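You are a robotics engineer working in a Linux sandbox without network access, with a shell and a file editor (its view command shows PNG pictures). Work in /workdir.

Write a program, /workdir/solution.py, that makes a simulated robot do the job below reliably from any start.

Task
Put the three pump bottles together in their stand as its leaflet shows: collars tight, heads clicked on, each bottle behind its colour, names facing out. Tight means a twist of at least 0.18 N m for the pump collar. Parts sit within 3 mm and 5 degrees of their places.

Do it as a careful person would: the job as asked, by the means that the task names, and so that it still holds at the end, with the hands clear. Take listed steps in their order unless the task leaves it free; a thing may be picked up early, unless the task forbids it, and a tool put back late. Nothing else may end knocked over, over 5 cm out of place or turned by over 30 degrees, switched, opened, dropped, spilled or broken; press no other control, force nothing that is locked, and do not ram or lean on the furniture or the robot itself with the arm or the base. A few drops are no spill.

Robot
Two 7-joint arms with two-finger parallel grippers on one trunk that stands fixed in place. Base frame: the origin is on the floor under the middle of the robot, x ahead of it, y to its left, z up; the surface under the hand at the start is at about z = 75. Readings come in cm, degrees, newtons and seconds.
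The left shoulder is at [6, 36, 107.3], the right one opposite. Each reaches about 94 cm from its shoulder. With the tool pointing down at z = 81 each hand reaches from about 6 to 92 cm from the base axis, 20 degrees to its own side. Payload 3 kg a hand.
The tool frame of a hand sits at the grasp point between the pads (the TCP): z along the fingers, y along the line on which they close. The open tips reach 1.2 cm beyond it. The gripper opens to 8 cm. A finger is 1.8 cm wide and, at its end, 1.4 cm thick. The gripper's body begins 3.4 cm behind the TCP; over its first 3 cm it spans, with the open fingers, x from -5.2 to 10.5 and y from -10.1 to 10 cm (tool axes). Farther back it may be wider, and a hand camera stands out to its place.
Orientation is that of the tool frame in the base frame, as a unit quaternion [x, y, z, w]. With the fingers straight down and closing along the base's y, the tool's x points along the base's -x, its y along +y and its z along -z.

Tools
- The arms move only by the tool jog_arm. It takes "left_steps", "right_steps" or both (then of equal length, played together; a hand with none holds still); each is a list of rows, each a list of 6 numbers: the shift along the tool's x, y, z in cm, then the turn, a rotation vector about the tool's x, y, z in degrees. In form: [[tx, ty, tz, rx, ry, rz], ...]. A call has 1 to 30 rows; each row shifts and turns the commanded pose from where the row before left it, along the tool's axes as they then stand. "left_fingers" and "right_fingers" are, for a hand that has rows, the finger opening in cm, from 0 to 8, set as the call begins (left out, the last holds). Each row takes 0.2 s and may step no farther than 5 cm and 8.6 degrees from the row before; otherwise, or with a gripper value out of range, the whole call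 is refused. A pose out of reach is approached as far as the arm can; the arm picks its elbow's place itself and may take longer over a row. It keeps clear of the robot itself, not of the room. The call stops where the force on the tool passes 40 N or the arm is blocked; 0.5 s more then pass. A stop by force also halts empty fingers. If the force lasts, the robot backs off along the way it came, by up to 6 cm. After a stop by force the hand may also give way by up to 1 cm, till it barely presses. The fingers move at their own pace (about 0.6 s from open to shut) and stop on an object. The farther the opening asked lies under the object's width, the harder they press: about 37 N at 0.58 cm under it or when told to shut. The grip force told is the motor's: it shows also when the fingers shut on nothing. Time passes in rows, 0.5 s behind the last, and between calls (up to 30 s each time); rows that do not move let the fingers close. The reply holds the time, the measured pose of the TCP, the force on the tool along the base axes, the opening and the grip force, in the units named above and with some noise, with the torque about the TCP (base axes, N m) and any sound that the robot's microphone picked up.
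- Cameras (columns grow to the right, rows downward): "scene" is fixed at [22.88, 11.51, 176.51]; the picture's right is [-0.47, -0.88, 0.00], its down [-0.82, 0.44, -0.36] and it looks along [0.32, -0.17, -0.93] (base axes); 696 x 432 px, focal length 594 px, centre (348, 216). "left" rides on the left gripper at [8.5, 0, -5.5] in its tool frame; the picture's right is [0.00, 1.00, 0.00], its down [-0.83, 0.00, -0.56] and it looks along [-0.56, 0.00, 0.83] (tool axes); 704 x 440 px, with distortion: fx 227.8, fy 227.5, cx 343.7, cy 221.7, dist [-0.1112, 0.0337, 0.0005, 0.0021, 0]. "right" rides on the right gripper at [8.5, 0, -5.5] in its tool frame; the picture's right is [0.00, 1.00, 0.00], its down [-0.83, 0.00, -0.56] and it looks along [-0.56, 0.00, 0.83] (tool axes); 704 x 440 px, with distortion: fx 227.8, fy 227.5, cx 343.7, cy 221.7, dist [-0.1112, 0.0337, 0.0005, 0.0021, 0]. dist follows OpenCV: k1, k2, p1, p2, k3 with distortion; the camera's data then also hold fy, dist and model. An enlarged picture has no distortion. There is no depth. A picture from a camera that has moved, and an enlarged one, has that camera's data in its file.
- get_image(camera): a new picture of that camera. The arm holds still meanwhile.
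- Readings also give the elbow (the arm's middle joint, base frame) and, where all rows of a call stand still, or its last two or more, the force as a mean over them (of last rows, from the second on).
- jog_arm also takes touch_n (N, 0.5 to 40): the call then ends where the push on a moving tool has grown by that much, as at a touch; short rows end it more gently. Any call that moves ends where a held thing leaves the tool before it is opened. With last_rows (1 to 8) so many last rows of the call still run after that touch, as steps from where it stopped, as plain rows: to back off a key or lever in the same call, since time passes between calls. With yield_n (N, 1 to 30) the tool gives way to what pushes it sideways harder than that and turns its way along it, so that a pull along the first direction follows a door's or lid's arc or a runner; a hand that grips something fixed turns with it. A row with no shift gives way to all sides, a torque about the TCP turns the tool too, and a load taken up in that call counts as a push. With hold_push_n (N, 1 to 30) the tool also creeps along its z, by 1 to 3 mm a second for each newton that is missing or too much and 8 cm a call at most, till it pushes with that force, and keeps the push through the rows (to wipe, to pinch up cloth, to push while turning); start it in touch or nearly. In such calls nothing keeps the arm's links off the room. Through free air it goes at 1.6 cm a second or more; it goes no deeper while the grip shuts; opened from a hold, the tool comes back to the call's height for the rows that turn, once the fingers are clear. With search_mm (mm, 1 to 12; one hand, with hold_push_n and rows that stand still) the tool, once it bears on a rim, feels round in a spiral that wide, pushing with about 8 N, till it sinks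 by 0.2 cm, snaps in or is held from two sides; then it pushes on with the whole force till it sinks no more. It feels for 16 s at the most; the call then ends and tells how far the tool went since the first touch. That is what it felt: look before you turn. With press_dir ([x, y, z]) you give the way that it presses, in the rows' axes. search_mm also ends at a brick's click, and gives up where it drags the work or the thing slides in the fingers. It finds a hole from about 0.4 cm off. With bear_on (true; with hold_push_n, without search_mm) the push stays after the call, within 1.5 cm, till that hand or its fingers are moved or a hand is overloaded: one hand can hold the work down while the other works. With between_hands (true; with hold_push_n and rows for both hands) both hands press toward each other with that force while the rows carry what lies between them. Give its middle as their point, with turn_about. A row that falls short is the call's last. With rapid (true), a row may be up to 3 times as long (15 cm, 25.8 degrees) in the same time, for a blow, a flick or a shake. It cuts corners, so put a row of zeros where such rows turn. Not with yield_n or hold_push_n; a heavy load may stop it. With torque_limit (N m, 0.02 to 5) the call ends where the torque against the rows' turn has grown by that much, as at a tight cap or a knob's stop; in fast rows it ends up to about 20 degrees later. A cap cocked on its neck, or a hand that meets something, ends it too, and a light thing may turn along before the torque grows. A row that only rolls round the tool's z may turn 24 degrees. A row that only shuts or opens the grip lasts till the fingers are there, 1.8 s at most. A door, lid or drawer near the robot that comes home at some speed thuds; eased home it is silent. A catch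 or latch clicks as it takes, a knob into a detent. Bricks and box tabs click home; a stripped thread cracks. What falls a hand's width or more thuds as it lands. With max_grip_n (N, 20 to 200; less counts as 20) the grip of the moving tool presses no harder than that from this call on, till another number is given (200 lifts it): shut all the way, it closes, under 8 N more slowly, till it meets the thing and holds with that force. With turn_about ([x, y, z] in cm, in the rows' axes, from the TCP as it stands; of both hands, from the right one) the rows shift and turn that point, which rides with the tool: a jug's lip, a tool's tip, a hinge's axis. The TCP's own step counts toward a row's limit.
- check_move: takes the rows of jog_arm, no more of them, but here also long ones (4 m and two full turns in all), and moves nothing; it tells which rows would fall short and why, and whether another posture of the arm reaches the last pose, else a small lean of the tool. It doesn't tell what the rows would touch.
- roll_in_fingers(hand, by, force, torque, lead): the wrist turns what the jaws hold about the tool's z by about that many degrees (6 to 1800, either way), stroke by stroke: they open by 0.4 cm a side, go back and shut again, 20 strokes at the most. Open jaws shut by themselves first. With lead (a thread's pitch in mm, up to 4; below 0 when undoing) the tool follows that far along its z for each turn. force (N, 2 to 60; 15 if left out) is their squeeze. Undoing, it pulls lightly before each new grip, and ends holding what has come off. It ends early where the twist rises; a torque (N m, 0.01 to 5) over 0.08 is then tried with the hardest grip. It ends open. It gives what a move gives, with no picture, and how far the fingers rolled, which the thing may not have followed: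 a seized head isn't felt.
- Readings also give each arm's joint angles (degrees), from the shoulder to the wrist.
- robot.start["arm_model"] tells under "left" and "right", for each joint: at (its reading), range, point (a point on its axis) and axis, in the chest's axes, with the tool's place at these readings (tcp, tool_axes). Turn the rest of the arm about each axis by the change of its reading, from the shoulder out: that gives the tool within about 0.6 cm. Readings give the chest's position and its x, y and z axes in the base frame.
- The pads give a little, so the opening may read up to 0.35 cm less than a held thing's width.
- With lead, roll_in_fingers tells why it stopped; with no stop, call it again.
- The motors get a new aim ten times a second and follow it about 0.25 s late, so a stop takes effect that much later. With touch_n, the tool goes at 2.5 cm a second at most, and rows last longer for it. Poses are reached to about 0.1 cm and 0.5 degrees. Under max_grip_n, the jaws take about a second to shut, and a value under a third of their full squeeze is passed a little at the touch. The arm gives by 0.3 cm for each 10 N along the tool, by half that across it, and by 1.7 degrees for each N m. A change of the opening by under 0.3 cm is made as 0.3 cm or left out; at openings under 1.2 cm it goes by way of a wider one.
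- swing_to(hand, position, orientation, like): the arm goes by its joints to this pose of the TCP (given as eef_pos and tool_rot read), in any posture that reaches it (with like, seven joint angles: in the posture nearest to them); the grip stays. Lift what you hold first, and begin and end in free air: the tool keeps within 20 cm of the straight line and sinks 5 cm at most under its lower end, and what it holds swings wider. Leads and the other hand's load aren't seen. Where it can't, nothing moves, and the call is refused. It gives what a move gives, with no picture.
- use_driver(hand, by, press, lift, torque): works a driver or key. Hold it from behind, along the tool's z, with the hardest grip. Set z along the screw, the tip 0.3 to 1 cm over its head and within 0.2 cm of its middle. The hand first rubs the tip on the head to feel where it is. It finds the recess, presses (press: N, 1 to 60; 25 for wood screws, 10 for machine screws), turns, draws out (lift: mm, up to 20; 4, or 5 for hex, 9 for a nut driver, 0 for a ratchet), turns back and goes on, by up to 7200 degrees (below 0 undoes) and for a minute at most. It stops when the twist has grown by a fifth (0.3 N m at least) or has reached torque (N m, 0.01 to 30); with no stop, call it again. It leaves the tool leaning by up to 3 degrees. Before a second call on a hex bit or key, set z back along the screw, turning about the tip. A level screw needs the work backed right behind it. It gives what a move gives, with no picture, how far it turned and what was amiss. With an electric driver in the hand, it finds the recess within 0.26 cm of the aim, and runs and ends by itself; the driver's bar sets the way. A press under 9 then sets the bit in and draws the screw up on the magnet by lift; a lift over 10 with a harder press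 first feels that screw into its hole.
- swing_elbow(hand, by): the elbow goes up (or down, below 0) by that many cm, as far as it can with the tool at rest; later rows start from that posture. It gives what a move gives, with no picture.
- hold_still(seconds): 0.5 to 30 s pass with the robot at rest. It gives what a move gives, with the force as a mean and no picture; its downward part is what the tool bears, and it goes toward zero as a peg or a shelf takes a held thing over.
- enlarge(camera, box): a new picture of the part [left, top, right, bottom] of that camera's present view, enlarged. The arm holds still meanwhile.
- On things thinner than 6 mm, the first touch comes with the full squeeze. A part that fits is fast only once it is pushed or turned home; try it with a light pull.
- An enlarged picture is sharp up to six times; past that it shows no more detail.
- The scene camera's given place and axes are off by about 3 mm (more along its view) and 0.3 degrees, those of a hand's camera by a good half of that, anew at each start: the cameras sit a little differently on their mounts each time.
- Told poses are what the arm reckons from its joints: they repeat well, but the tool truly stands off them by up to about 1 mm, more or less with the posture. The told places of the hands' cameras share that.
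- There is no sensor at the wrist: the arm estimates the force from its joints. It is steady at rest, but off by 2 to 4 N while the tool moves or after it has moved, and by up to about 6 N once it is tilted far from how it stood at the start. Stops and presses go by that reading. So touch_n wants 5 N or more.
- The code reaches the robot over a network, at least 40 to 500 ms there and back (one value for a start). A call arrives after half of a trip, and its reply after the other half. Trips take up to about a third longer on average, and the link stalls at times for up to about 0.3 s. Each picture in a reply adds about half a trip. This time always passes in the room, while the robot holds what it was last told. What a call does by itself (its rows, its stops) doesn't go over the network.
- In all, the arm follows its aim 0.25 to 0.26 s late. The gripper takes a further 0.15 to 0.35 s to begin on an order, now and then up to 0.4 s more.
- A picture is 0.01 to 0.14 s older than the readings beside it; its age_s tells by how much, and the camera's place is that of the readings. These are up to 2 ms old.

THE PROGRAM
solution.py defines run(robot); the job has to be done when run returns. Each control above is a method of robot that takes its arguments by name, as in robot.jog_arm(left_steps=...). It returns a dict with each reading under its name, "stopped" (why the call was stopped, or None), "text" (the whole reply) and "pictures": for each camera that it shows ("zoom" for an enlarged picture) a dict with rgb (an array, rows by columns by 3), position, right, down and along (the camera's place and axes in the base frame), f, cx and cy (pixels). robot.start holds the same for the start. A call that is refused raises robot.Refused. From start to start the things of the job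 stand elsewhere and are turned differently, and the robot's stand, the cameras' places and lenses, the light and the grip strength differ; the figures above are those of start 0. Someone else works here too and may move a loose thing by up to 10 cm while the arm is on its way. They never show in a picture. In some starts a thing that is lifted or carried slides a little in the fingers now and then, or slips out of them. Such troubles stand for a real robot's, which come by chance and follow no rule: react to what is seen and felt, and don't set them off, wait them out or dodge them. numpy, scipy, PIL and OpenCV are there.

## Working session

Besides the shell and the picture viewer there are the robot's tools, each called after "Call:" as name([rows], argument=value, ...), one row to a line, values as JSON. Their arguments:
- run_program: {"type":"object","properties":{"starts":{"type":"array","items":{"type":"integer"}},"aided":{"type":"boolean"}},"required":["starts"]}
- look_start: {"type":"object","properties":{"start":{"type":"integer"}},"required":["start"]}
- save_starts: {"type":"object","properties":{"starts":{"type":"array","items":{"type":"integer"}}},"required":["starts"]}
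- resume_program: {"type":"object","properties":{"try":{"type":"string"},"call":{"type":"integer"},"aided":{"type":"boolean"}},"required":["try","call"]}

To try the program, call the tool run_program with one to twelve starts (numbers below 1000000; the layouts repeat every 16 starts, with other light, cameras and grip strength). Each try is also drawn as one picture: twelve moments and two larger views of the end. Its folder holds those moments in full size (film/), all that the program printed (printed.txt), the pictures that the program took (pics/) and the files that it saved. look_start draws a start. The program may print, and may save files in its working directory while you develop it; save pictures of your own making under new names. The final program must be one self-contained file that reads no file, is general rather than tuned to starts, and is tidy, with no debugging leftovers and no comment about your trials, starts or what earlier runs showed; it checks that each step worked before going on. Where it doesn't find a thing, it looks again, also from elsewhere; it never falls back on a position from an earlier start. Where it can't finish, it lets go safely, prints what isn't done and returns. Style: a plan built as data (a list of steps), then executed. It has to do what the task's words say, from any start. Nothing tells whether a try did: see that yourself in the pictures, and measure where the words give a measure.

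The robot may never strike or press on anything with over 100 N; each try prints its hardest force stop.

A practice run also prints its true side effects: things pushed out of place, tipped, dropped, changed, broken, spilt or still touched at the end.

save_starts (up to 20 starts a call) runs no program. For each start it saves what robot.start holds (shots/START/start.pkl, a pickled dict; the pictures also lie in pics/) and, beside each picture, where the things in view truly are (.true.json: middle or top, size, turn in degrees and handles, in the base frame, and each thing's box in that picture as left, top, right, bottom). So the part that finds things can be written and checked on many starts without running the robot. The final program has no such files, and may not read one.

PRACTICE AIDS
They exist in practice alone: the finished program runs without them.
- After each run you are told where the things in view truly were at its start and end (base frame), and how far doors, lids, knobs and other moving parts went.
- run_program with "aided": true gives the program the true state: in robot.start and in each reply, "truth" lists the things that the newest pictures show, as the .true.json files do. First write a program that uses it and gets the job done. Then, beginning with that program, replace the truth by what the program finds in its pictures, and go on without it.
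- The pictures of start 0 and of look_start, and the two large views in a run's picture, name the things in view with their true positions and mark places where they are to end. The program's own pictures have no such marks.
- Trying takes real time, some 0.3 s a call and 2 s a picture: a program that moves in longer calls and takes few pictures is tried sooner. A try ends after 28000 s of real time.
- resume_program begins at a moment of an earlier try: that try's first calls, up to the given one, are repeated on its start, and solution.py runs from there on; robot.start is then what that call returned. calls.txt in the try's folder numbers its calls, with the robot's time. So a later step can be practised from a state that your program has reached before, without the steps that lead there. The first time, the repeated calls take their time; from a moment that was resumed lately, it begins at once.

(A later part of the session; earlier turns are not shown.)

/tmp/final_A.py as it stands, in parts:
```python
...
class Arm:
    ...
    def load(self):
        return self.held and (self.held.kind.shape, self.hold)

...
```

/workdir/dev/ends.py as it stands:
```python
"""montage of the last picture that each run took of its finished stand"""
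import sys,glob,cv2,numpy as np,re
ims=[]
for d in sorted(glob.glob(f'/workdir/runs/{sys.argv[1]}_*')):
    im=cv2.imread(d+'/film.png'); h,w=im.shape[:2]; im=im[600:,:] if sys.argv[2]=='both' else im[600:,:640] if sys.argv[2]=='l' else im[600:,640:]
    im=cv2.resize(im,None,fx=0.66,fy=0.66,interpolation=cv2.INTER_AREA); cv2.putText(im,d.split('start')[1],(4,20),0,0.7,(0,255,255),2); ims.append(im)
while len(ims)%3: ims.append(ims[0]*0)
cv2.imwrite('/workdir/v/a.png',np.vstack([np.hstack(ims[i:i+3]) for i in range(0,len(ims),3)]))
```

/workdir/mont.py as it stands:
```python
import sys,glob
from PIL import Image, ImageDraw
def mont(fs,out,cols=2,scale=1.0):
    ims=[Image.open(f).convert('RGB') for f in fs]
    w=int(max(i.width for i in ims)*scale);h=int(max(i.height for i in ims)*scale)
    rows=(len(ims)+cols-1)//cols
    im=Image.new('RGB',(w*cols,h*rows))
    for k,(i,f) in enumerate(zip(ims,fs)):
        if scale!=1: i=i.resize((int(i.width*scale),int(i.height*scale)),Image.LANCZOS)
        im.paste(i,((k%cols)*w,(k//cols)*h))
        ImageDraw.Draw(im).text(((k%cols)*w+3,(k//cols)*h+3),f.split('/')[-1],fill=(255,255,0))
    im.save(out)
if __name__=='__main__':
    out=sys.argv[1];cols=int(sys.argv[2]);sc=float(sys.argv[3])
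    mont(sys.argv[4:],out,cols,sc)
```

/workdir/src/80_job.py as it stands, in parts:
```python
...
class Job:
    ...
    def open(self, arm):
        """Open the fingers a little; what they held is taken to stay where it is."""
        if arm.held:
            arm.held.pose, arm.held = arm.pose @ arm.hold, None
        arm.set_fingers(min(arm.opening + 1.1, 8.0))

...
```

View /workdir/runs/037_start156/film.png

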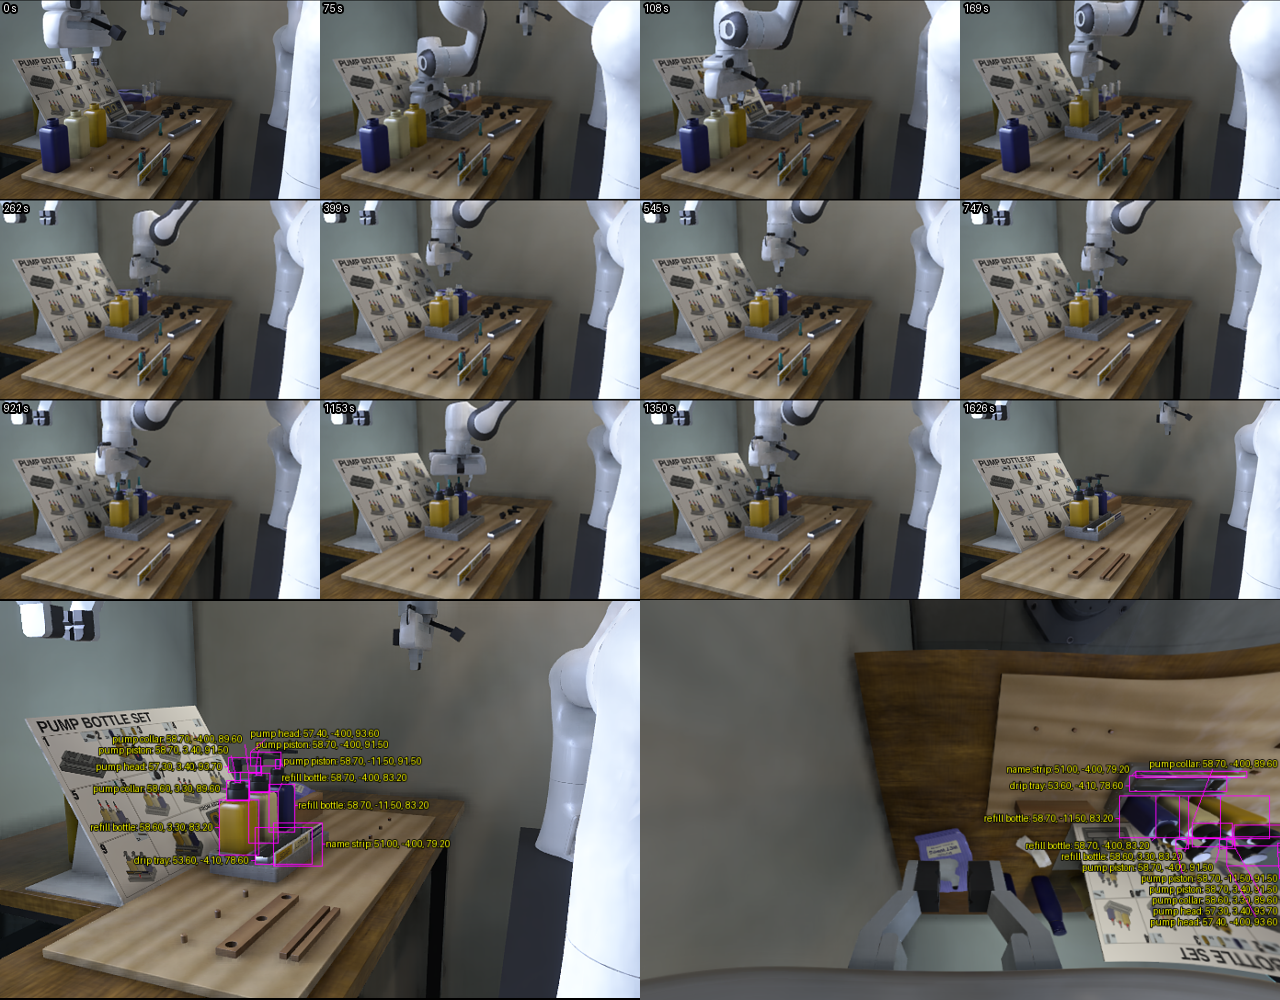

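Call:
run_program(starts=[158,159,160,161,162,163,164,165,166,167])

```text
start 158: the program ran to its end; ended at 1599 s after 1131 calls; force stops 0; side effects: none; picture: runs/038_start158/film.png
truly, at the start (base frame, cm): refill bottle middle [66.0, 18.5, 82.4], turned -90.0 degrees; pump chamber middle [66.0, -16.5, 82.5], turned -90.0 degrees; pump spring middle [46.3, 33.2, 77.7], turned 137.0 degrees; pump piston middle [57.9, 19.2, 78.3], turned -34.0 degrees; refill bottle middle [66.0, 26.9, 82.4], turned -86.0 degrees; pump chamber middle [66.0, -24.0, 82.5], turned -90.0 degrees; pump spring middle [46.2, 27.9, 77.7], turned -78.0 degrees; pump piston middle [45.9, 15.2, 78.3], turned 94.0 degrees; refill bottle middle [64.9, 37.2, 82.4], turned 41.0 degrees; pump chamber middle [66.0, -31.5, 82.5], turned -90.0 degrees; pump spring middle [58.5, 37.4, 77.7], turned -2.0 degrees; pump piston middle [54.5, 23.4, 78.3], turned 0.0 degrees; drip tray middle [40.4, 0.8, 77.0], turned -81.0 degrees; name strip middle [43.5, 26.0, 77.6], turned -90.0 degrees; pump collar middle [57.0, -16.5, 77.6], turned -90.0 degrees; pump head middle [50.0, -18.0, 77.2], turned 10.0 degrees
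truly, at the end (base frame, cm): refill bottle middle [63.8, 8.4, 83.2], turned -89.0 degrees; pump chamber middle [63.8, 8.3, 84.3], turned -87.0 degrees; pump spring middle [63.5, 1.0, 87.9], turned 139.0 degrees; pump piston middle [63.7, 1.0, 91.5], turned -15.0 degrees; refill bottle middle [63.7, 1.0, 83.2], turned -90.0 degrees; pump chamber middle [63.6, 1.0, 84.3], turned -90.0 degrees; pump spring middle [63.7, -6.4, 87.9], turned -75.0 degrees; pump piston middle [63.7, -6.4, 91.5], turned 99.0 degrees; refill bottle middle [63.7, -6.4, 83.2], turned 0.0 degrees; pump chamber middle [63.7, -6.4, 84.3], turned -88.0 degrees; pump spring middle [63.8, 8.4, 87.9], turned 1.0 degrees; pump piston middle [63.8, 8.3, 91.5], turned 3.0 degrees; drip tray middle [58.5, 0.9, 78.6], turned -90.0 degrees; name strip middle [56.0, 1.0, 79.2], turned -90.0 degrees; pump collar middle [63.8, 8.4, 89.6], turned -96.0 degrees; pump head middle [62.5, 8.3, 93.7], turned -90.0 degrees
All steps are done.

start 159: the program ran to its end; ended at 1664 s after 1199 calls; force stops 0; side effects: none; picture: runs/038_start159/film.png
truly, at the start (base frame, cm): refill bottle middle [61.0, 13.5, 82.4], turned -90.0 degrees; pump chamber middle [61.0, -21.5, 82.5], turned -90.0 degrees; pump spring middle [42.3, 10.5, 77.7], turned -41.0 degrees; pump piston middle [34.6, 27.8, 78.3], turned 40.0 degrees; refill bottle middle [61.0, 21.9, 82.4], turned -86.0 degrees; pump chamber middle [61.0, -29.0, 82.5], turned -90.0 degrees; pump spring middle [50.3, 17.0, 77.7], turned -123.0 degrees; pump piston middle [50.1, 26.7, 78.3], turned -47.0 degrees; refill bottle middle [61.0, 30.3, 82.4], turned -93.0 degrees; pump chamber middle [61.0, -36.5, 82.5], turned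 -90.0 degrees; pump spring middle [47.5, 14.4, 77.7], turned -88.0 degrees; pump piston middle [50.6, 12.8, 78.3], turned -140.0 degrees; drip tray middle [33.4, -6.6, 76.6], turned -87.0 degrees; name strip middle [38.5, 21.0, 77.6], turned -90.0 degrees; pump collar middle [52.0, -21.5, 77.6], turned -90.0 degrees; pump head middle [41.9, -20.2, 77.2], turned 179.0 degrees
truly, at the end (base frame, cm): refill bottle middle [58.7, 3.4, 83.2], turned -90.0 degrees; pump chamber middle [58.7, 3.3, 84.3], turned -99.0 degrees; pump spring middle [58.6, -11.3, 87.9], turned -34.0 degrees; pump piston middle [58.7, 3.3, 91.5], turned 31.0 degrees; refill bottle middle [58.7, -4.0, 83.2], turned -90.0 degrees; pump chamber middle [58.7, -4.0, 84.3], turned -90.0 degrees; pump spring middle [58.8, 3.3, 87.9], turned -165.0 degrees; pump piston middle [58.7, -4.0, 91.5], turned -52.0 degrees; refill bottle middle [58.6, -11.4, 83.2], turned -90.0 degrees; pump chamber middle [58.6, -11.4, 84.3], turned -87.0 degrees; pump spring middle [58.6, -4.0, 87.9], turned -81.0 degrees; pump piston middle [58.6, -11.4, 91.5], turned -138.0 degrees; drip tray middle [53.5, -3.9, 78.6], turned 90.0 degrees; name strip middle [51.0, -3.9, 79.2], turned -90.0 degrees; pump collar middle [58.7, 3.4, 89.6], turned -97.0 degrees; pump head middle [57.3, -11.4, 93.6], turned -90.0 degrees
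All steps are done.

start 160: the program ran to its end; ended at 2837 s after 1820 calls; force stops 0; side effects: none; picture: runs/038_start160/film.png
truly, at the start (base frame, cm): refill bottle middle [66.0, 8.5, 82.4], turned -90.0 degrees; pump chamber middle [66.0, -26.5, 82.5], turned -90.0 degrees; pump spring middle [51.9, 2.8, 77.7], turned -165.0 degrees; pump piston middle [56.8, 5.5, 78.3], turned -48.0 degrees; refill bottle middle [66.0, 16.9, 82.4], turned -86.0 degrees; pump chamber middle [66.0, -34.0, 82.5], turned -90.0 degrees; pump spring middle [41.2, 20.8, 77.7], turned 23.0 degrees; pump piston middle [40.6, 17.7, 78.3], turned -146.0 degrees; refill bottle middle [65.5, 26.5, 82.4], turned -82.0 degrees; pump chamber middle [66.0, -41.5, 82.5], turned -90.0 degrees; pump spring middle [60.6, 16.4, 77.7], turned 20.0 degrees; pump piston middle [48.1, 5.2, 78.3], turned -31.0 degrees; drip tray middle [46.5, -10.5, 77.0], turned -54.0 degrees; name strip middle [43.5, 16.0, 77.6], turned -90.0 degrees; pump collar middle [57.0, -26.5, 77.6], turned -90.0 degrees; pump head middle [47.1, -26.5, 77.2], turned -90.0 degrees
truly, at the end (base frame, cm): refill bottle middle [63.8, -1.5, 83.2], turned -88.0 degrees; pump chamber middle [63.8, -8.9, 84.3], turned -90.0 degrees; pump spring middle [63.7, -16.4, 87.9], turned -171.0 degrees; pump piston middle [63.8, -8.9, 91.5], turned -137.0 degrees; refill bottle middle [63.8, -8.9, 83.2], turned -88.0 degrees; pump chamber middle [63.8, -16.3, 84.3], turned -95.0 degrees; pump spring middle [63.7, -1.6, 87.9], turned -4.0 degrees; pump piston middle [63.7, -16.3, 91.5], turned -151.0 degrees; refill bottle middle [63.8, -16.3, 83.2], turned -88.0 degrees; pump chamber middle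 [63.8, -1.5, 84.3], turned -111.0 degrees; pump spring middle [63.9, -9.0, 87.9], turned 35.0 degrees; pump piston middle [63.8, -1.5, 91.5], turned -57.0 degrees; drip tray middle [58.6, -9.0, 78.6], turned 90.0 degrees; name strip middle [56.1, -8.9, 79.2], turned -90.0 degrees; pump collar middle [63.8, -1.5, 89.6], turned -100.0 degrees; pump head middle [62.4, -1.5, 93.6], turned -89.0 degrees
put in the spring (left): there is no room to take the spring
put in the spring (left): there is no room to take the spring
put in the piston (left): the piston does not sit in the fingers as it should
put in the piston (middle): the piston does not sit in the fingers as it should
put in the piston (right): the piston does not sit in the fingers as it should
put in the drip tray: the drip tray would not go in
put in the drip tray: the drip tray would not go in
All steps are done.

start 161: the program ran to its end; ended at 2031 s after 1307 calls; force stops 0; side effects: none; picture: runs/038_start161/film.png
truly, at the start (base frame, cm): refill bottle middle [76.0, 8.5, 82.4], turned -90.0 degrees; pump chamber middle [76.0, -26.5, 82.5], turned -90.0 degrees; pump spring middle [62.5, 14.3, 77.7], turned 2.0 degrees; pump piston middle [66.2, 26.8, 78.3], turned -59.0 degrees; refill bottle middle [76.0, 16.9, 82.4], turned -86.0 degrees; pump chamber middle [76.0, -34.0, 82.5], turned -90.0 degrees; pump spring middle [62.6, 18.4, 77.7], turned -52.0 degrees; pump piston middle [48.8, 22.5, 77.1], turned 159.0 degrees; refill bottle middle [76.0, 25.3, 82.4], turned -93.0 degrees; pump chamber middle [76.0, -41.5, 82.5], turned -90.0 degrees; pump spring middle [69.7, 8.3, 77.7], turned -75.0 degrees; pump piston middle [57.1, 19.8, 78.3], turned 34.0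 degrees; drip tray middle [54.1, -5.6, 77.0], turned -60.0 degrees; name strip middle [53.5, 16.0, 77.6], turned -90.0 degrees; pump collar middle [67.0, -26.5, 77.6], turned -90.0 degrees; pump head middle [57.1, -26.5, 77.2], turned -90.0 degrees
truly, at the end (base frame, cm): refill bottle middle [73.7, -1.6, 83.2], turned -90.0 degrees; pump chamber middle [73.7, -1.6, 84.3], turned -93.0 degrees; pump spring middle [73.7, -9.1, 87.9], turned 2.0 degrees; pump piston middle [73.7, -1.6, 91.5], turned -62.0 degrees; refill bottle middle [73.6, -9.0, 83.2], turned -89.0 degrees; pump chamber middle [73.6, -9.0, 84.3], turned -89.0 degrees; pump spring middle [73.8, -1.7, 87.9], turned -6.0 degrees; pump piston middle [73.6, -9.0, 91.5], turned 161.0 degrees; refill bottle middle [73.6, -16.4, 83.2], turned -89.0 degrees; pump chamber middle [73.6, -16.4, 84.3], turned -72.0 degrees; pump spring middle [73.7, -16.4, 87.9], turned -95.0 degrees; pump piston middle [73.6, -16.3, 91.5], turned 34.0 degrees; drip tray middle [68.5, -9.1, 78.6], turned -90.0 degrees; name strip middle [66.0, -9.0, 79.2], turned -90.0 degrees; pump collar middle [73.7, -1.6, 89.6], turned -114.0 degrees; pump head middle [72.3, -1.6, 93.6], turned -90.0 degrees
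put in the spring (middle): the right arm stopped: stopped in row 4 (right hand): the held thing left the tool; the commanded pose is now the measured one
tighten the collar (right): the collar is not where it was
put in the drip tray: there is no room to take the drip tray
All steps are done.

start 162: the program ran to its end; ended at 1725 s after 1129 calls; force stops 0; side effects: none; picture: runs/038_start162/film.png
truly, at the start (base frame, cm): refill bottle middle [61.0, 13.5, 82.4], turned -90.0 degrees; pump chamber middle [61.0, -21.5, 82.5], turned -90.0 degrees; pump spring middle [41.4, 16.6, 77.7], turned -12.0 degrees; pump piston middle [41.1, 26.8, 78.3], turned 110.0 degrees; refill bottle middle [61.0, 21.9, 82.4], turned -86.0 degrees; pump chamber middle [61.0, -29.0, 82.5], turned -90.0 degrees; pump spring middle [52.2, 34.6, 77.7], turned 128.0 degrees; pump piston middle [36.4, 0.7, 78.3], turned -17.0 degrees; refill bottle middle [61.0, 30.3, 82.4], turned -93.0 degrees; pump chamber middle [61.0, -36.5, 82.5], turned -90.0 degrees; pump spring middle [40.1, 35.1, 77.7], turned -55.0 degrees; pump piston middle [53.8, 13.3, 78.3], turned 70.0 degrees; drip tray middle [42.3, -1.3, 77.0], turned 98.0 degrees; name strip middle [38.5, 21.0, 77.6], turned -90.0 degrees; pump collar middle [51.8, -23.3, 77.6], turned -93.0 degrees; pump head middle [42.1, -21.5, 77.2], turned -90.0 degrees
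truly, at the end (base frame, cm): refill bottle middle [58.7, 3.4, 83.2], turned -90.0 degrees; pump chamber middle [58.7, 3.4, 84.3], turned -90.0 degrees; pump spring middle [58.6, -11.4, 87.9], turned -10.0 degrees; pump piston middle [58.7, 3.4, 91.5], turned 109.0 degrees; refill bottle middle [58.7, -4.0, 83.2], turned -90.0 degrees; pump chamber middle [58.6, -4.0, 84.3], turned -84.0 degrees; pump spring middle [58.7, -4.0, 87.9], turned 135.0 degrees; pump piston middle [58.7, -11.4, 91.5], turned -15.0 degrees; refill bottle middle [58.7, -11.4, 83.2], turned -90.0 degrees; pump chamber middle [58.7, -11.4, 84.3], turned -89.0 degrees; pump spring middle [58.7, 3.5, 87.9], turned -54.0 degrees; pump piston middle [58.7, -4.0, 91.5], turned 90.0 degrees; drip tray middle [53.5, -4.1, 78.6], turned 90.0 degrees; name strip middle [51.0, -4.0, 79.2], turned -90.0 degrees; pump collar middle [58.7, 3.4, 89.6], turned -132.0 degrees; pump head middle [57.3, 3.4, 93.7], turned -90.0 degrees
All steps are done.

start 163: the program ran to its end; ended at 1983 s after 1160 calls; force stops 0; side effects: none; picture: runs/038_start163/film.png
truly, at the start (base frame, cm): refill bottle middle [66.0, 13.5, 82.4], turned -90.0 degrees; pump chamber middle [66.0, -21.5, 82.5], turned -90.0 degrees; pump spring middle [56.3, 35.4, 77.7], turned -175.0 degrees; pump piston middle [50.6, 9.5, 78.3], turned 105.0 degrees; refill bottle middle [66.0, 21.9, 82.4], turned -86.0 degrees; pump chamber middle [66.0, -29.0, 82.5], turned -90.0 degrees; pump spring middle [39.9, 9.1, 77.7], turned -2.0 degrees; pump piston middle [60.1, 25.3, 78.3], turned 126.0 degrees; refill bottle middle [66.0, 30.3, 82.4], turned -93.0 degrees; pump chamber middle [66.0, -36.5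, 82.5], turned -90.0 degrees; pump spring middle [53.7, 29.3, 77.7], turned -38.0 degrees; pump piston middle [38.5, 14.8, 77.1], turned -13.0 degrees; drip tray middle [44.0, -5.6, 77.0], turned -50.0 degrees; name strip middle [43.5, 21.0, 77.6], turned -90.0 degrees; pump collar middle [57.0, -21.5, 77.6], turned -90.0 degrees; pump head middle [47.1, -21.5, 77.2], turned -90.0 degrees
truly, at the end (base frame, cm): refill bottle middle [63.7, 3.4, 83.2], turned -90.0 degrees; pump chamber middle [63.7, 3.4, 84.3], turned -89.0 degrees; pump spring middle [63.8, 3.4, 87.9], turned -176.0 degrees; pump piston middle [63.6, -11.3, 91.5], turned 105.0 degrees; refill bottle middle [63.8, -4.1, 83.2], turned -90.0 degrees; pump chamber middle [63.7, -4.0, 84.3], turned -90.0 degrees; pump spring middle [63.6, -11.4, 87.9], turned 12.0 degrees; pump piston middle [63.8, 3.4, 91.5], turned 126.0 degrees; refill bottle middle [63.6, -11.4, 83.2], turned -90.0 degrees; pump chamber middle [63.6, -11.3, 84.3], turned -90.0 degrees; pump spring middle [63.8, -4.0, 87.9], turned -37.0 degrees; pump piston middle [63.7, -4.1, 91.5], turned -12.0 degrees; drip tray middle [58.5, -4.1, 78.6], turned 90.0 degrees; name strip middle [56.0, -4.0, 79.2], turned -90.0 degrees; pump collar middle [63.7, 3.4, 89.6], turned -99.0 degrees; pump head middle [62.4, 3.4, 93.7], turned -90.0 degrees
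All steps are done.

start 164: the program ran to its end; ended at 1472 s after 1156 calls; force stops 0; side effects: none; picture: runs/038_start164/film.png
truly, at the start (base frame, cm): refill bottle middle [76.0, 3.5, 82.4], turned -90.0 degrees; pump chamber middle [76.0, -31.5, 82.5], turned -90.0 degrees; pump spring middle [59.7, -12.5, 77.7], turned 164.0 degrees; pump piston middle [55.6, -25.4, 78.3], turned 140.0 degrees; refill bottle middle [76.0, 11.9, 82.4], turned -86.0 degrees; pump chamber middle [76.0, -39.0, 82.5], turned -90.0 degrees; pump spring middle [67.6, 16.9, 77.7], turned -114.0 degrees; pump piston middle [65.9, 25.8, 78.3], turned 122.0 degrees; refill bottle middle [76.0, 20.3, 82.4], turned -93.0 degrees; pump chamber middle [76.0, -46.5, 82.5], turned -90.0 degrees; pump spring middle [50.7, -4.8, 77.7], turned -32.0 degrees; pump piston middle [60.2, -0.6, 78.3], turned -98.0 degrees; drip tray middle [50.2, -19.3, 77.0], turned -91.0 degrees; name strip middle [53.5, 11.0, 77.6], turned -90.0 degrees; pump collar middle [67.0, -31.5, 77.6], turned -90.0 degrees; pump head middle [57.1, -31.5, 77.2], turned -90.0 degrees
truly, at the end (base frame, cm): refill bottle middle [73.7, -6.6, 83.2], turned -90.0 degrees; pump chamber middle [73.7, -6.6, 84.3], turned -94.0 degrees; pump spring middle [73.6, -21.4, 87.9], turned 167.0 degrees; pump piston middle [73.6, -21.4, 91.5], turned 145.0 degrees; refill bottle middle [73.7, -14.0, 83.2], turned -90.0 degrees; pump chamber middle [73.7, -14.0, 84.3], turned -96.0 degrees; pump spring middle [73.7, -6.7, 87.9], turned -60.0 degrees; pump piston middle [73.7, -6.6, 91.5], turned 88.0 degrees; refill bottle middle [73.6, -21.4, 83.2], turned -90.0 degrees; pump chamber middle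 [73.6, -21.4, 84.3], turned -86.0 degrees; pump spring middle [73.7, -14.1, 87.9], turned -39.0 degrees; pump piston middle [73.7, -14.0, 91.5], turned -104.0 degrees; drip tray middle [68.5, -14.1, 78.6], turned -90.0 degrees; name strip middle [66.0, -14.0, 79.2], turned -90.0 degrees; pump collar middle [73.7, -6.6, 89.6], turned -99.0 degrees; pump head middle [72.3, -6.6, 93.6], turned -90.0 degrees
All steps are done.

start 165: the program ran to its end; ended at 1719 s after 1134 calls; force stops 0; side effects: none; picture: runs/038_start165/film.png
truly, at the start (base frame, cm): refill bottle middle [61.0, 18.5, 82.4], turned -90.0 degrees; pump chamber middle [61.0, -16.5, 82.5], turned -90.0 degrees; pump spring middle [45.3, -2.0, 77.7], turned 24.0 degrees; pump piston middle [52.9, 28.0, 78.3], turned -66.0 degrees; refill bottle middle [61.0, 26.9, 82.4], turned -86.0 degrees; pump chamber middle [61.0, -24.0, 82.5], turned -90.0 degrees; pump spring middle [35.1, 9.2, 77.7], turned -136.0 degrees; pump piston middle [48.3, 37.5, 78.3], turned 13.0 degrees; refill bottle middle [59.7, 35.7, 82.4], turned -77.0 degrees; pump chamber middle [61.0, -31.5, 82.5], turned -90.0 degrees; pump spring middle [45.1, 37.6, 77.7], turned 168.0 degrees; pump piston middle [54.4, 18.6, 78.3], turned -4.0 degrees; drip tray middle [35.2, -3.3, 77.0], turned -95.0 degrees; name strip middle [38.5, 26.0, 77.6], turned -90.0 degrees; pump collar middle [51.1, -16.4, 77.6], turned -36.0 degrees; pump head middle [42.1, -16.5, 77.2], turned -90.0 degrees
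truly, at the end (base frame, cm): refill bottle middle [58.7, 8.4, 83.2], turned -90.0 degrees; pump chamber middle [58.7, 8.5, 84.3], turned -90.0 degrees; pump spring middle [58.6, -6.4, 87.9], turned 30.0 degrees; pump piston middle [58.7, 1.1, 91.5], turned -65.0 degrees; refill bottle middle [58.7, 1.0, 83.2], turned -90.0 degrees; pump chamber middle [58.7, 1.0, 84.3], turned -89.0 degrees; pump spring middle [58.8, 1.1, 87.9], turned 172.0 degrees; pump piston middle [58.7, 8.5, 91.5], turned 13.0 degrees; refill bottle middle [58.7, -6.4, 83.2], turned -90.0 degrees; pump chamber middle [58.6, -6.4, 84.3], turned -89.0 degrees; pump spring middle [58.7, 8.5, 87.9], turned 179.0 degrees; pump piston middle [58.6, -6.4, 91.5], turned 12.0 degrees; drip tray middle [53.6, 0.9, 78.6], turned -90.0 degrees; name strip middle [51.0, 1.0, 79.2], turned -90.0 degrees; pump collar middle [58.7, 8.4, 89.6], turned -42.0 degrees; pump head middle [57.4, 8.5, 93.7], turned -90.0 degrees
All steps are done.

start 166: the program ran to its end; ended at 2042 s after 1181 calls; force stops 0; side effects: none; picture: runs/038_start166/film.png
truly, at the start (base frame, cm): refill bottle middle [76.0, 18.5, 82.4], turned -90.0 degrees; pump chamber middle [76.0, -16.5, 82.5], turned -90.0 degrees; pump spring middle [61.6, 13.8, 77.7], turned -60.0 degrees; pump piston middle [68.7, 44.2, 75.6], turned -25.0 degrees; refill bottle middle [76.0, 26.9, 82.4], turned -86.0 degrees; pump chamber middle [76.0, -24.0, 82.5], turned -90.0 degrees; pump spring middle [52.4, 0.3, 77.7], turned -175.0 degrees; pump piston middle [48.5, 14.6, 77.1], turned 1.0 degrees; refill bottle middle [76.0, 35.3, 82.4], turned -93.0 degrees; pump chamber middle [76.0, -31.5, 82.5],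 turned -90.0 degrees; pump spring middle [64.5, 39.9, 77.7], turned -99.0 degrees; pump piston middle [64.7, 27.2, 78.3], turned -143.0 degrees; drip tray middle [56.0, 1.0, 77.0], turned -90.0 degrees; name strip middle [53.5, 26.0, 77.6], turned -90.0 degrees; pump collar middle [67.0, -16.5, 77.6], turned -90.0 degrees; pump head middle [57.1, -16.5, 77.2], turned -90.0 degrees
truly, at the end (base frame, cm): refill bottle middle [73.7, 8.4, 83.2], turned -90.0 degrees; pump chamber middle [73.7, 8.4, 84.3], turned -90.0 degrees; pump spring middle [73.7, 1.0, 87.9], turned -13.0 degrees; pump piston middle [73.8, 8.4, 91.5], turned -71.0 degrees; refill bottle middle [73.8, 1.0, 83.2], turned -90.0 degrees; pump chamber middle [73.7, 1.0, 84.3], turned -77.0 degrees; pump spring middle [73.6, -6.4, 87.9], turned -178.0 degrees; pump piston middle [73.6, -6.4, 91.5], turned 8.0 degrees; refill bottle middle [73.7, -6.4, 83.2], turned -90.0 degrees; pump chamber middle [73.7, -6.4, 84.3], turned -87.0 degrees; pump spring middle [73.8, 8.4, 87.9], turned -100.0 degrees; pump piston middle [73.7, 1.0, 91.5], turned -140.0 degrees; drip tray middle [68.4, 0.9, 78.6], turned -90.0 degrees; name strip middle [66.0, 1.0, 79.2], turned -90.0 degrees; pump collar middle [73.7, 8.4, 89.6], turned -114.0 degrees; pump head middle [72.4, 8.4, 93.6], turned -90.0 degrees
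All steps are done.

start 167: the program ran to its end; ended at 1545 s after 1128 calls; force stops 0; side effects: none; picture: runs/038_start167/film.png
truly, at the start (base frame, cm): refill bottle middle [61.0, 18.5, 82.4], turned -90.0 degrees; pump chamber middle [61.0, -16.5, 82.5], turned -90.0 degrees; pump spring middle [43.5, 12.1, 77.7], turned 3.0 degrees; pump piston middle [36.7, -12.6, 78.3], turned 24.0 degrees; refill bottle middle [61.0, 26.9, 82.4], turned -86.0 degrees; pump chamber middle [61.0, -24.0, 82.5], turned -90.0 degrees; pump spring middle [36.2, 29.0, 77.7], turned -73.0 degrees; pump piston middle [53.9, 32.8, 78.3], turned -123.0 degrees; refill bottle middle [61.0, 35.3, 82.4], turned -93.0 degrees; pump chamber middle [61.0, -31.5, 82.5], turned -90.0 degrees; pump spring middle [55.2, 41.9, 76.5], turned 6.0 degrees; pump piston middle [39.0, 40.5, 78.3], turned 5.0 degrees; drip tray middle [39.2, -0.4, 77.0], turned -104.0 degrees; name strip middle [38.5, 26.0, 77.6], turned -90.0 degrees; pump collar middle [52.0, -16.5, 77.6], turned -90.0 degrees; pump head middle [43.0, -17.0, 77.2], turned 83.0 degrees
truly, at the end (base frame, cm): refill bottle middle [58.7, 8.4, 83.2], turned -90.0 degrees; pump chamber middle [58.6, 8.4, 84.3], turned -87.0 degrees; pump spring middle [58.7, 1.0, 87.9], turned 2.0 degrees; pump piston middle [58.7, -6.4, 91.5], turned 27.0 degrees; refill bottle middle [58.6, 0.9, 83.2], turned -90.0 degrees; pump piston middle [58.6, 0.9, 91.5], turned -124.0 degrees; refill bottle middle [58.7, -6.4, 83.2], turned -90.0 degrees; pump spring middle [58.6, -6.4, 87.9], turned -14.0 degrees; pump piston middle [58.7, 8.4, 91.5], turned 9.0 degrees; drip tray middle [53.5, 0.9, 78.6], turned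 -90.0 degrees; name strip middle [51.0, 1.0, 79.2], turned -90.0 degrees; pump collar middle [58.7, 8.4, 89.6], turned -126.0 degrees; pump head middle [57.3, 8.4, 93.6], turned -90.0 degrees; pump collar middle [58.6, 0.9, 89.6], turned -85.0 degrees; pump head middle [57.3, 0.9, 93.7], turned -90.0 degrees; pump collar middle [58.7, -6.4, 89.6], turned -113.0 degrees
All steps are done.
```

```bash
cd /workdir && md5sum solution.py /tmp/final_A.py runs/038_start160/solution.py && python3 mont.py v/a.png 3 0.6 runs/037_start157/film/11_* runs/038_*/film/11_* && head -c 1500 runs/038_start160/calls.txt; for d in runs/037_* runs/038_*; do echo $d $(grep -c -i snap $d/calls.txt) $(grep -c -i thud $d/calls.txt); done; cat dev/checks.py | head -30
```

```text
f6225c7abf6a756c1a8e17714332d325  solution.py
f6225c7abf6a756c1a8e17714332d325  /tmp/final_A.py
f6225c7abf6a756c1a8e17714332d325  runs/038_start160/solution.py
1 1.4 s jog_arm
2 2.8 s jog_arm
3 4.1 s jog_arm
4 4.4 s enlarge
5 5.0 s enlarge
6 6.6 s jog_arm
7 6.9 s enlarge
8 7.5 s enlarge
9 10.9 s jog_arm
10 13.9 s jog_arm
11 14.2 s enlarge
12 16.6 s jog_arm
13 16.8 s enlarge
14 18.8 s jog_arm
15 19.1 s enlarge
16 21.0 s jog_arm
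17 21.3 s enlarge
18 23.6 s jog_arm
19 27.2 s jog_arm
20 27.5 s enlarge
21 29.8 s jog_arm
22 30.1 s enlarge
23 32.7 s jog_arm
24 33.0 s enlarge
25 34.8 s jog_arm
26 35.1 s enlarge
27 68.4 s jog_arm
28 68.7 s enlarge
29 71.6 s jog_arm
30 71.9 s enlarge
31 76.2 s jog_arm
32 76.4 s enlarge
33 80.7 s jog_arm
34 80.9 s enlarge
35 83.6 s jog_arm
36 87.4 s jog_arm
37 87.7 s enlarge
38 90.0 s jog_arm
39 90.3 s enlarge
40 94.5 s jog_arm
41 94.8 s enlarge
42 99.2 s jog_arm
43 99.5 s enlarge
44 114.4 s check_move
45 114.8 s check_move
46 118.4 s jog_arm
47 119.4 s jog_arm
48 119.7 s enlarge
49 122.0 s jog_arm
50 123.0 s jog_arm
51 123.2 s enlarge
52 125.0 s jog_arm
53 127.0 s jog_arm
54 128.2 s jog_arm
55 129.4 s jog_arm
56 130.6 s jog_arm
57 131.8 s jog_arm
58 133.0 s jog_arm
59 134.9 s jog_arm
60 136.3 s jog_arm
61 136.6 s check_move
62 138.2 s jog_arm
63 139.8 s jog_arm
64 141.0 s jog_arm
65 142.0 s jog_arm
66 142.3 s enlarge
67 142.7 s enlarge
68 144.3 s jog_arm
69 145.3 s jog_arm
70 145.6 s enlarge
71 146.0 s enlarge
72 149.6 s jog_arm
73 150.9 s jog_arm
74 154.6 s jog_arm
75 155.8 s jog_arm
76 157.3 s jog_arm
77 157.7 s check_move
78 159.8 s jog_arm
79 160.8 s jog_arm
80 161.1 s enlarge
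81 162.7 s jog_arm
82 163.7 runs/037_start156 0 0
runs/037_start157 0 0
runs/038_start158 0 0
runs/038_start159 0 0
runs/038_start160 0 0
runs/038_start161 0 0
runs/038_start162 0 0
runs/038_start163 0 0
runs/038_start164 0 0
runs/038_start165 0 0
runs/038_start166 0 0
runs/038_start167 0 0
import sys,re,glob,numpy as np,collections
D=collections.defaultdict(list)
for f in glob.glob(f'/workdir/runs/{sys.argv[1]}*/log.txt'):
    for l in open(f):
        m=re.search(r'CHECK (?:put in|tighten|click on) the (\w+ ?\w*?)(?: \(\w+\))? <\[(.*?)\] yaw \S+ lean (\S+)> spin (\S+)',l)
        if m: D[m[1].split()[-1]].append([*map(float,m[2].split()),float(m[3]),float(m[4])])
for k,v in D.items():
    v=np.array(v); lat=np.hypot(v[:,0],v[:,1])
    print(k,len(v),'lat',np.sort(lat)[-4:].round(2),'z',np.sort(v[:,2])[[0,1,len(v)//2,-2,-1]].round(2),'lean',np.sort(v[:,3])[-3:],'spin',np.sort(abs(v[:,4]))[-3:])
```

View /workdir/v/a.png

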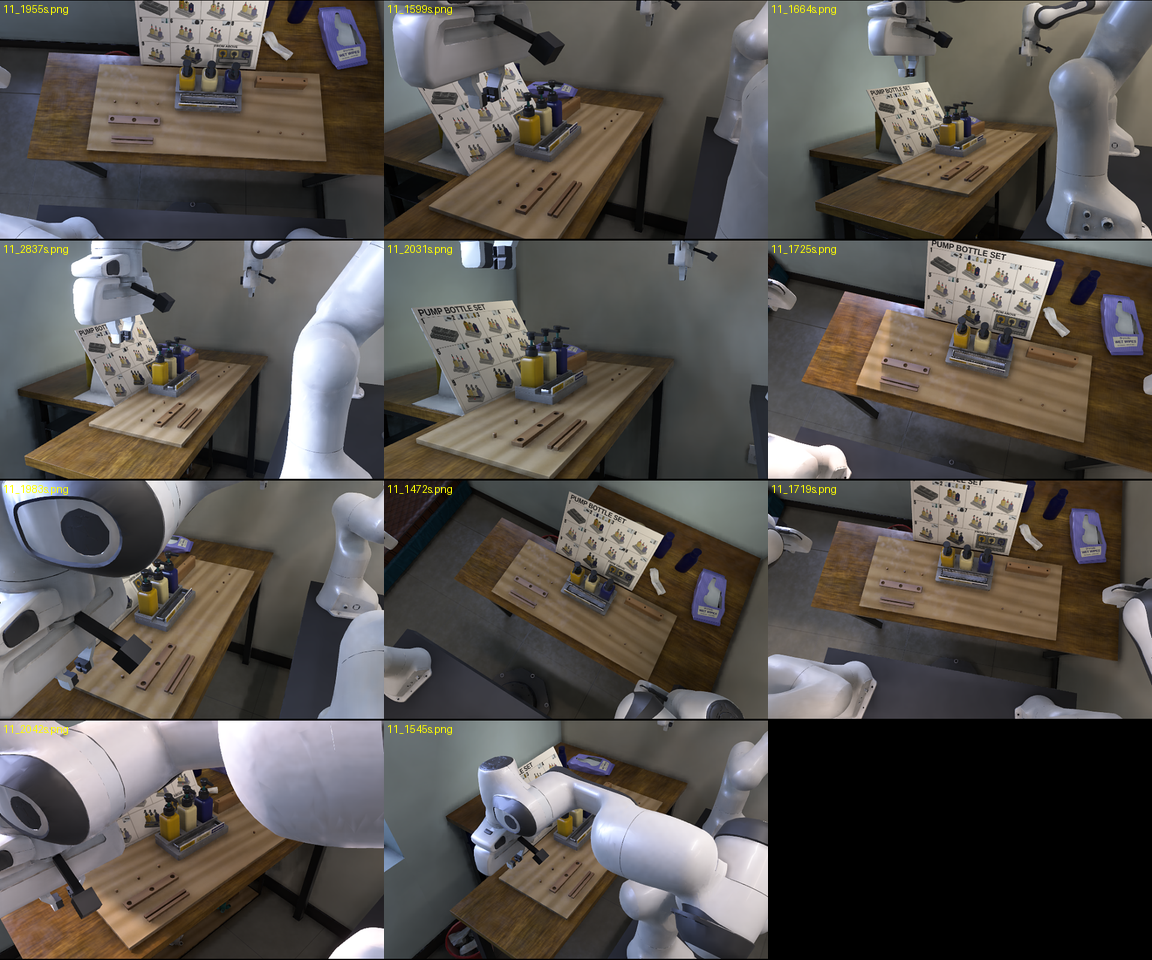

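```bash
cd /workdir && ls runs/038_start158/pics | tail -8; ls runs/038_start158/pics | wc -l; python3 - <<'EOF'
import json,glob
f=sorted(glob.glob('/workdir/shots/0/pics/*.true.json')+glob.glob('/workdir/shots/0/*.true.json'))[0]
d=json.load(open(f))
items=d if isinstance(d,list) else d.get('things',d)
for t in items:
    if 'bottle' in str(t)[:80]: print(t)
EOF
python3 dev/ends.py 038 l
```

```text
965_zoom.json
965_zoom.png
966_zoom.json
966_zoom.png
969_zoom.json
969_zoom.png
970_zoom.json
970_zoom.png
376
{'name': 'refill bottle', 'centre': [66.0, 8.5, 82.4], 'size': [5.2, 5.2, 12.4], 'yaw': -90.0, 'tilt': 0, 'foot_top_z': [76.2, 88.6], 'box': [211, 188, 271, 257]}
{'name': 'refill bottle', 'centre': [66.0, 16.9, 82.4], 'size': [5.2, 5.2, 12.4], 'yaw': -86.0, 'tilt': 0, 'foot_top_z': [76.2, 88.6], 'box': [271, 187, 319, 257]}
{'name': 'refill bottle', 'centre': [65.5, 26.5, 82.4], 'size': [5.2, 5.2, 12.4], 'yaw': -82.0, 'tilt': 0, 'foot_top_z': [76.2, 88.6], 'box': [344, 184, 384, 254]}
```

View /workdir/runs/038_start158/film.png

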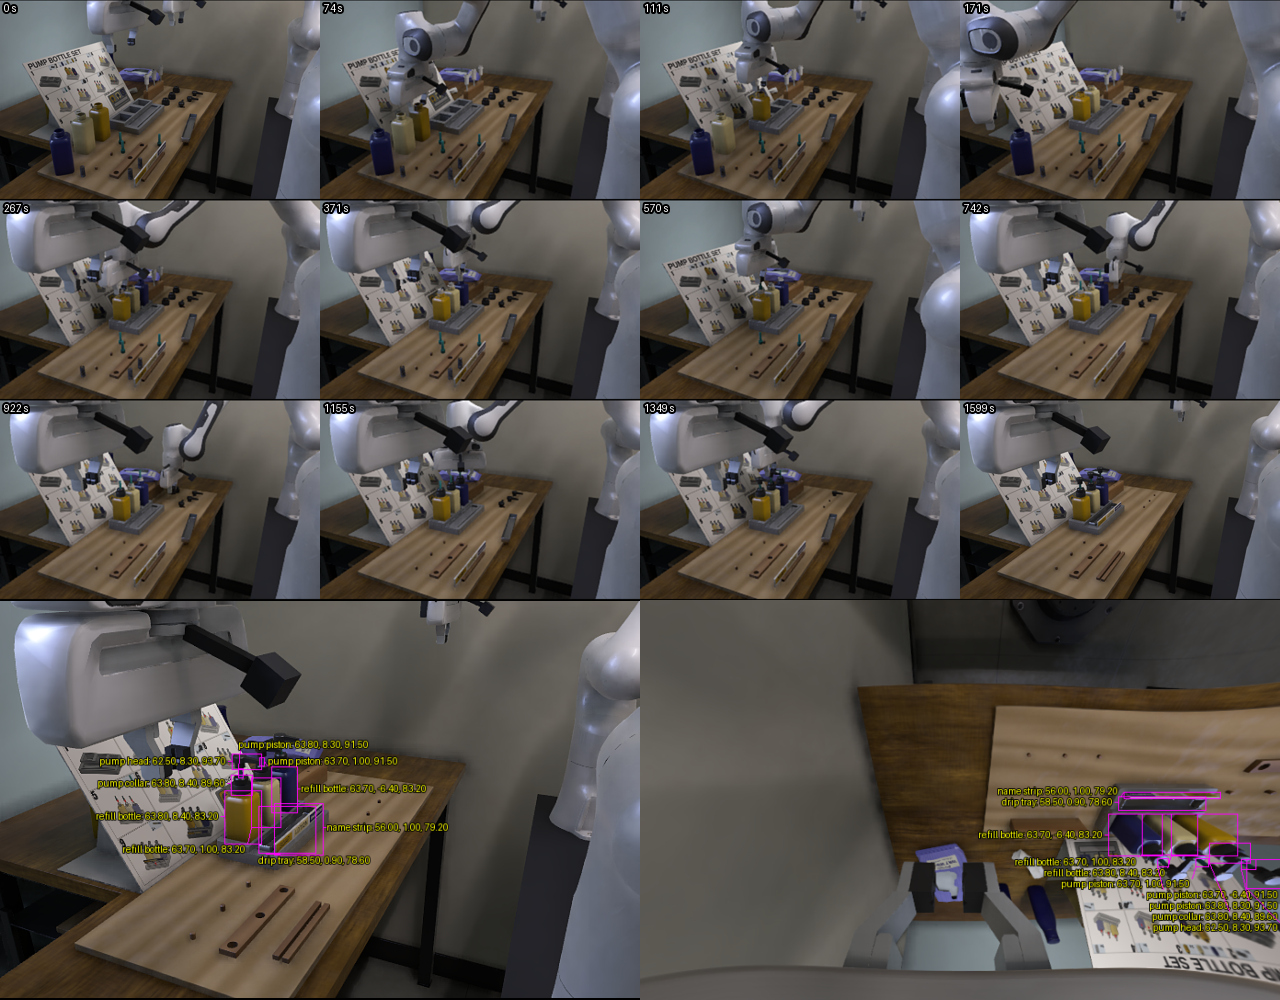

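```bash
cd /workdir && cat > /tmp/last.py <<'EOF'
import glob,cv2,numpy as np,re,sys
k=int(sys.argv[1])
ims=[]
for d in sorted(glob.glob('/workdir/runs/037_*')+glob.glob('/workdir/runs/038_*')):
    ps=sorted(glob.glob(d+'/pics/*.png'),key=lambda p:int(re.search(r'/(\d+)_',p[len(d):])[1]))
    im=cv2.imread(ps[-k]); im=cv2.resize(im,(480,int(480*im.shape[0]/im.shape[1])),interpolation=cv2.INTER_AREA)
    c=np.zeros((320,480,3),np.uint8); c[:min(320,len(im))]=im[:320]; cv2.putText(c,d[-3:],(4,20),0,0.7,(0,255,255),2); ims.append(c)
cv2.imwrite(sys.argv[2],np.vstack([np.hstack(ims[i:i+3]) for i in range(0,len(ims),3)]))
EOF
python3 /tmp/last.py 1 v/a.png; python3 /tmp/last.py 3 v/b.png
```

```text
(no output)
```

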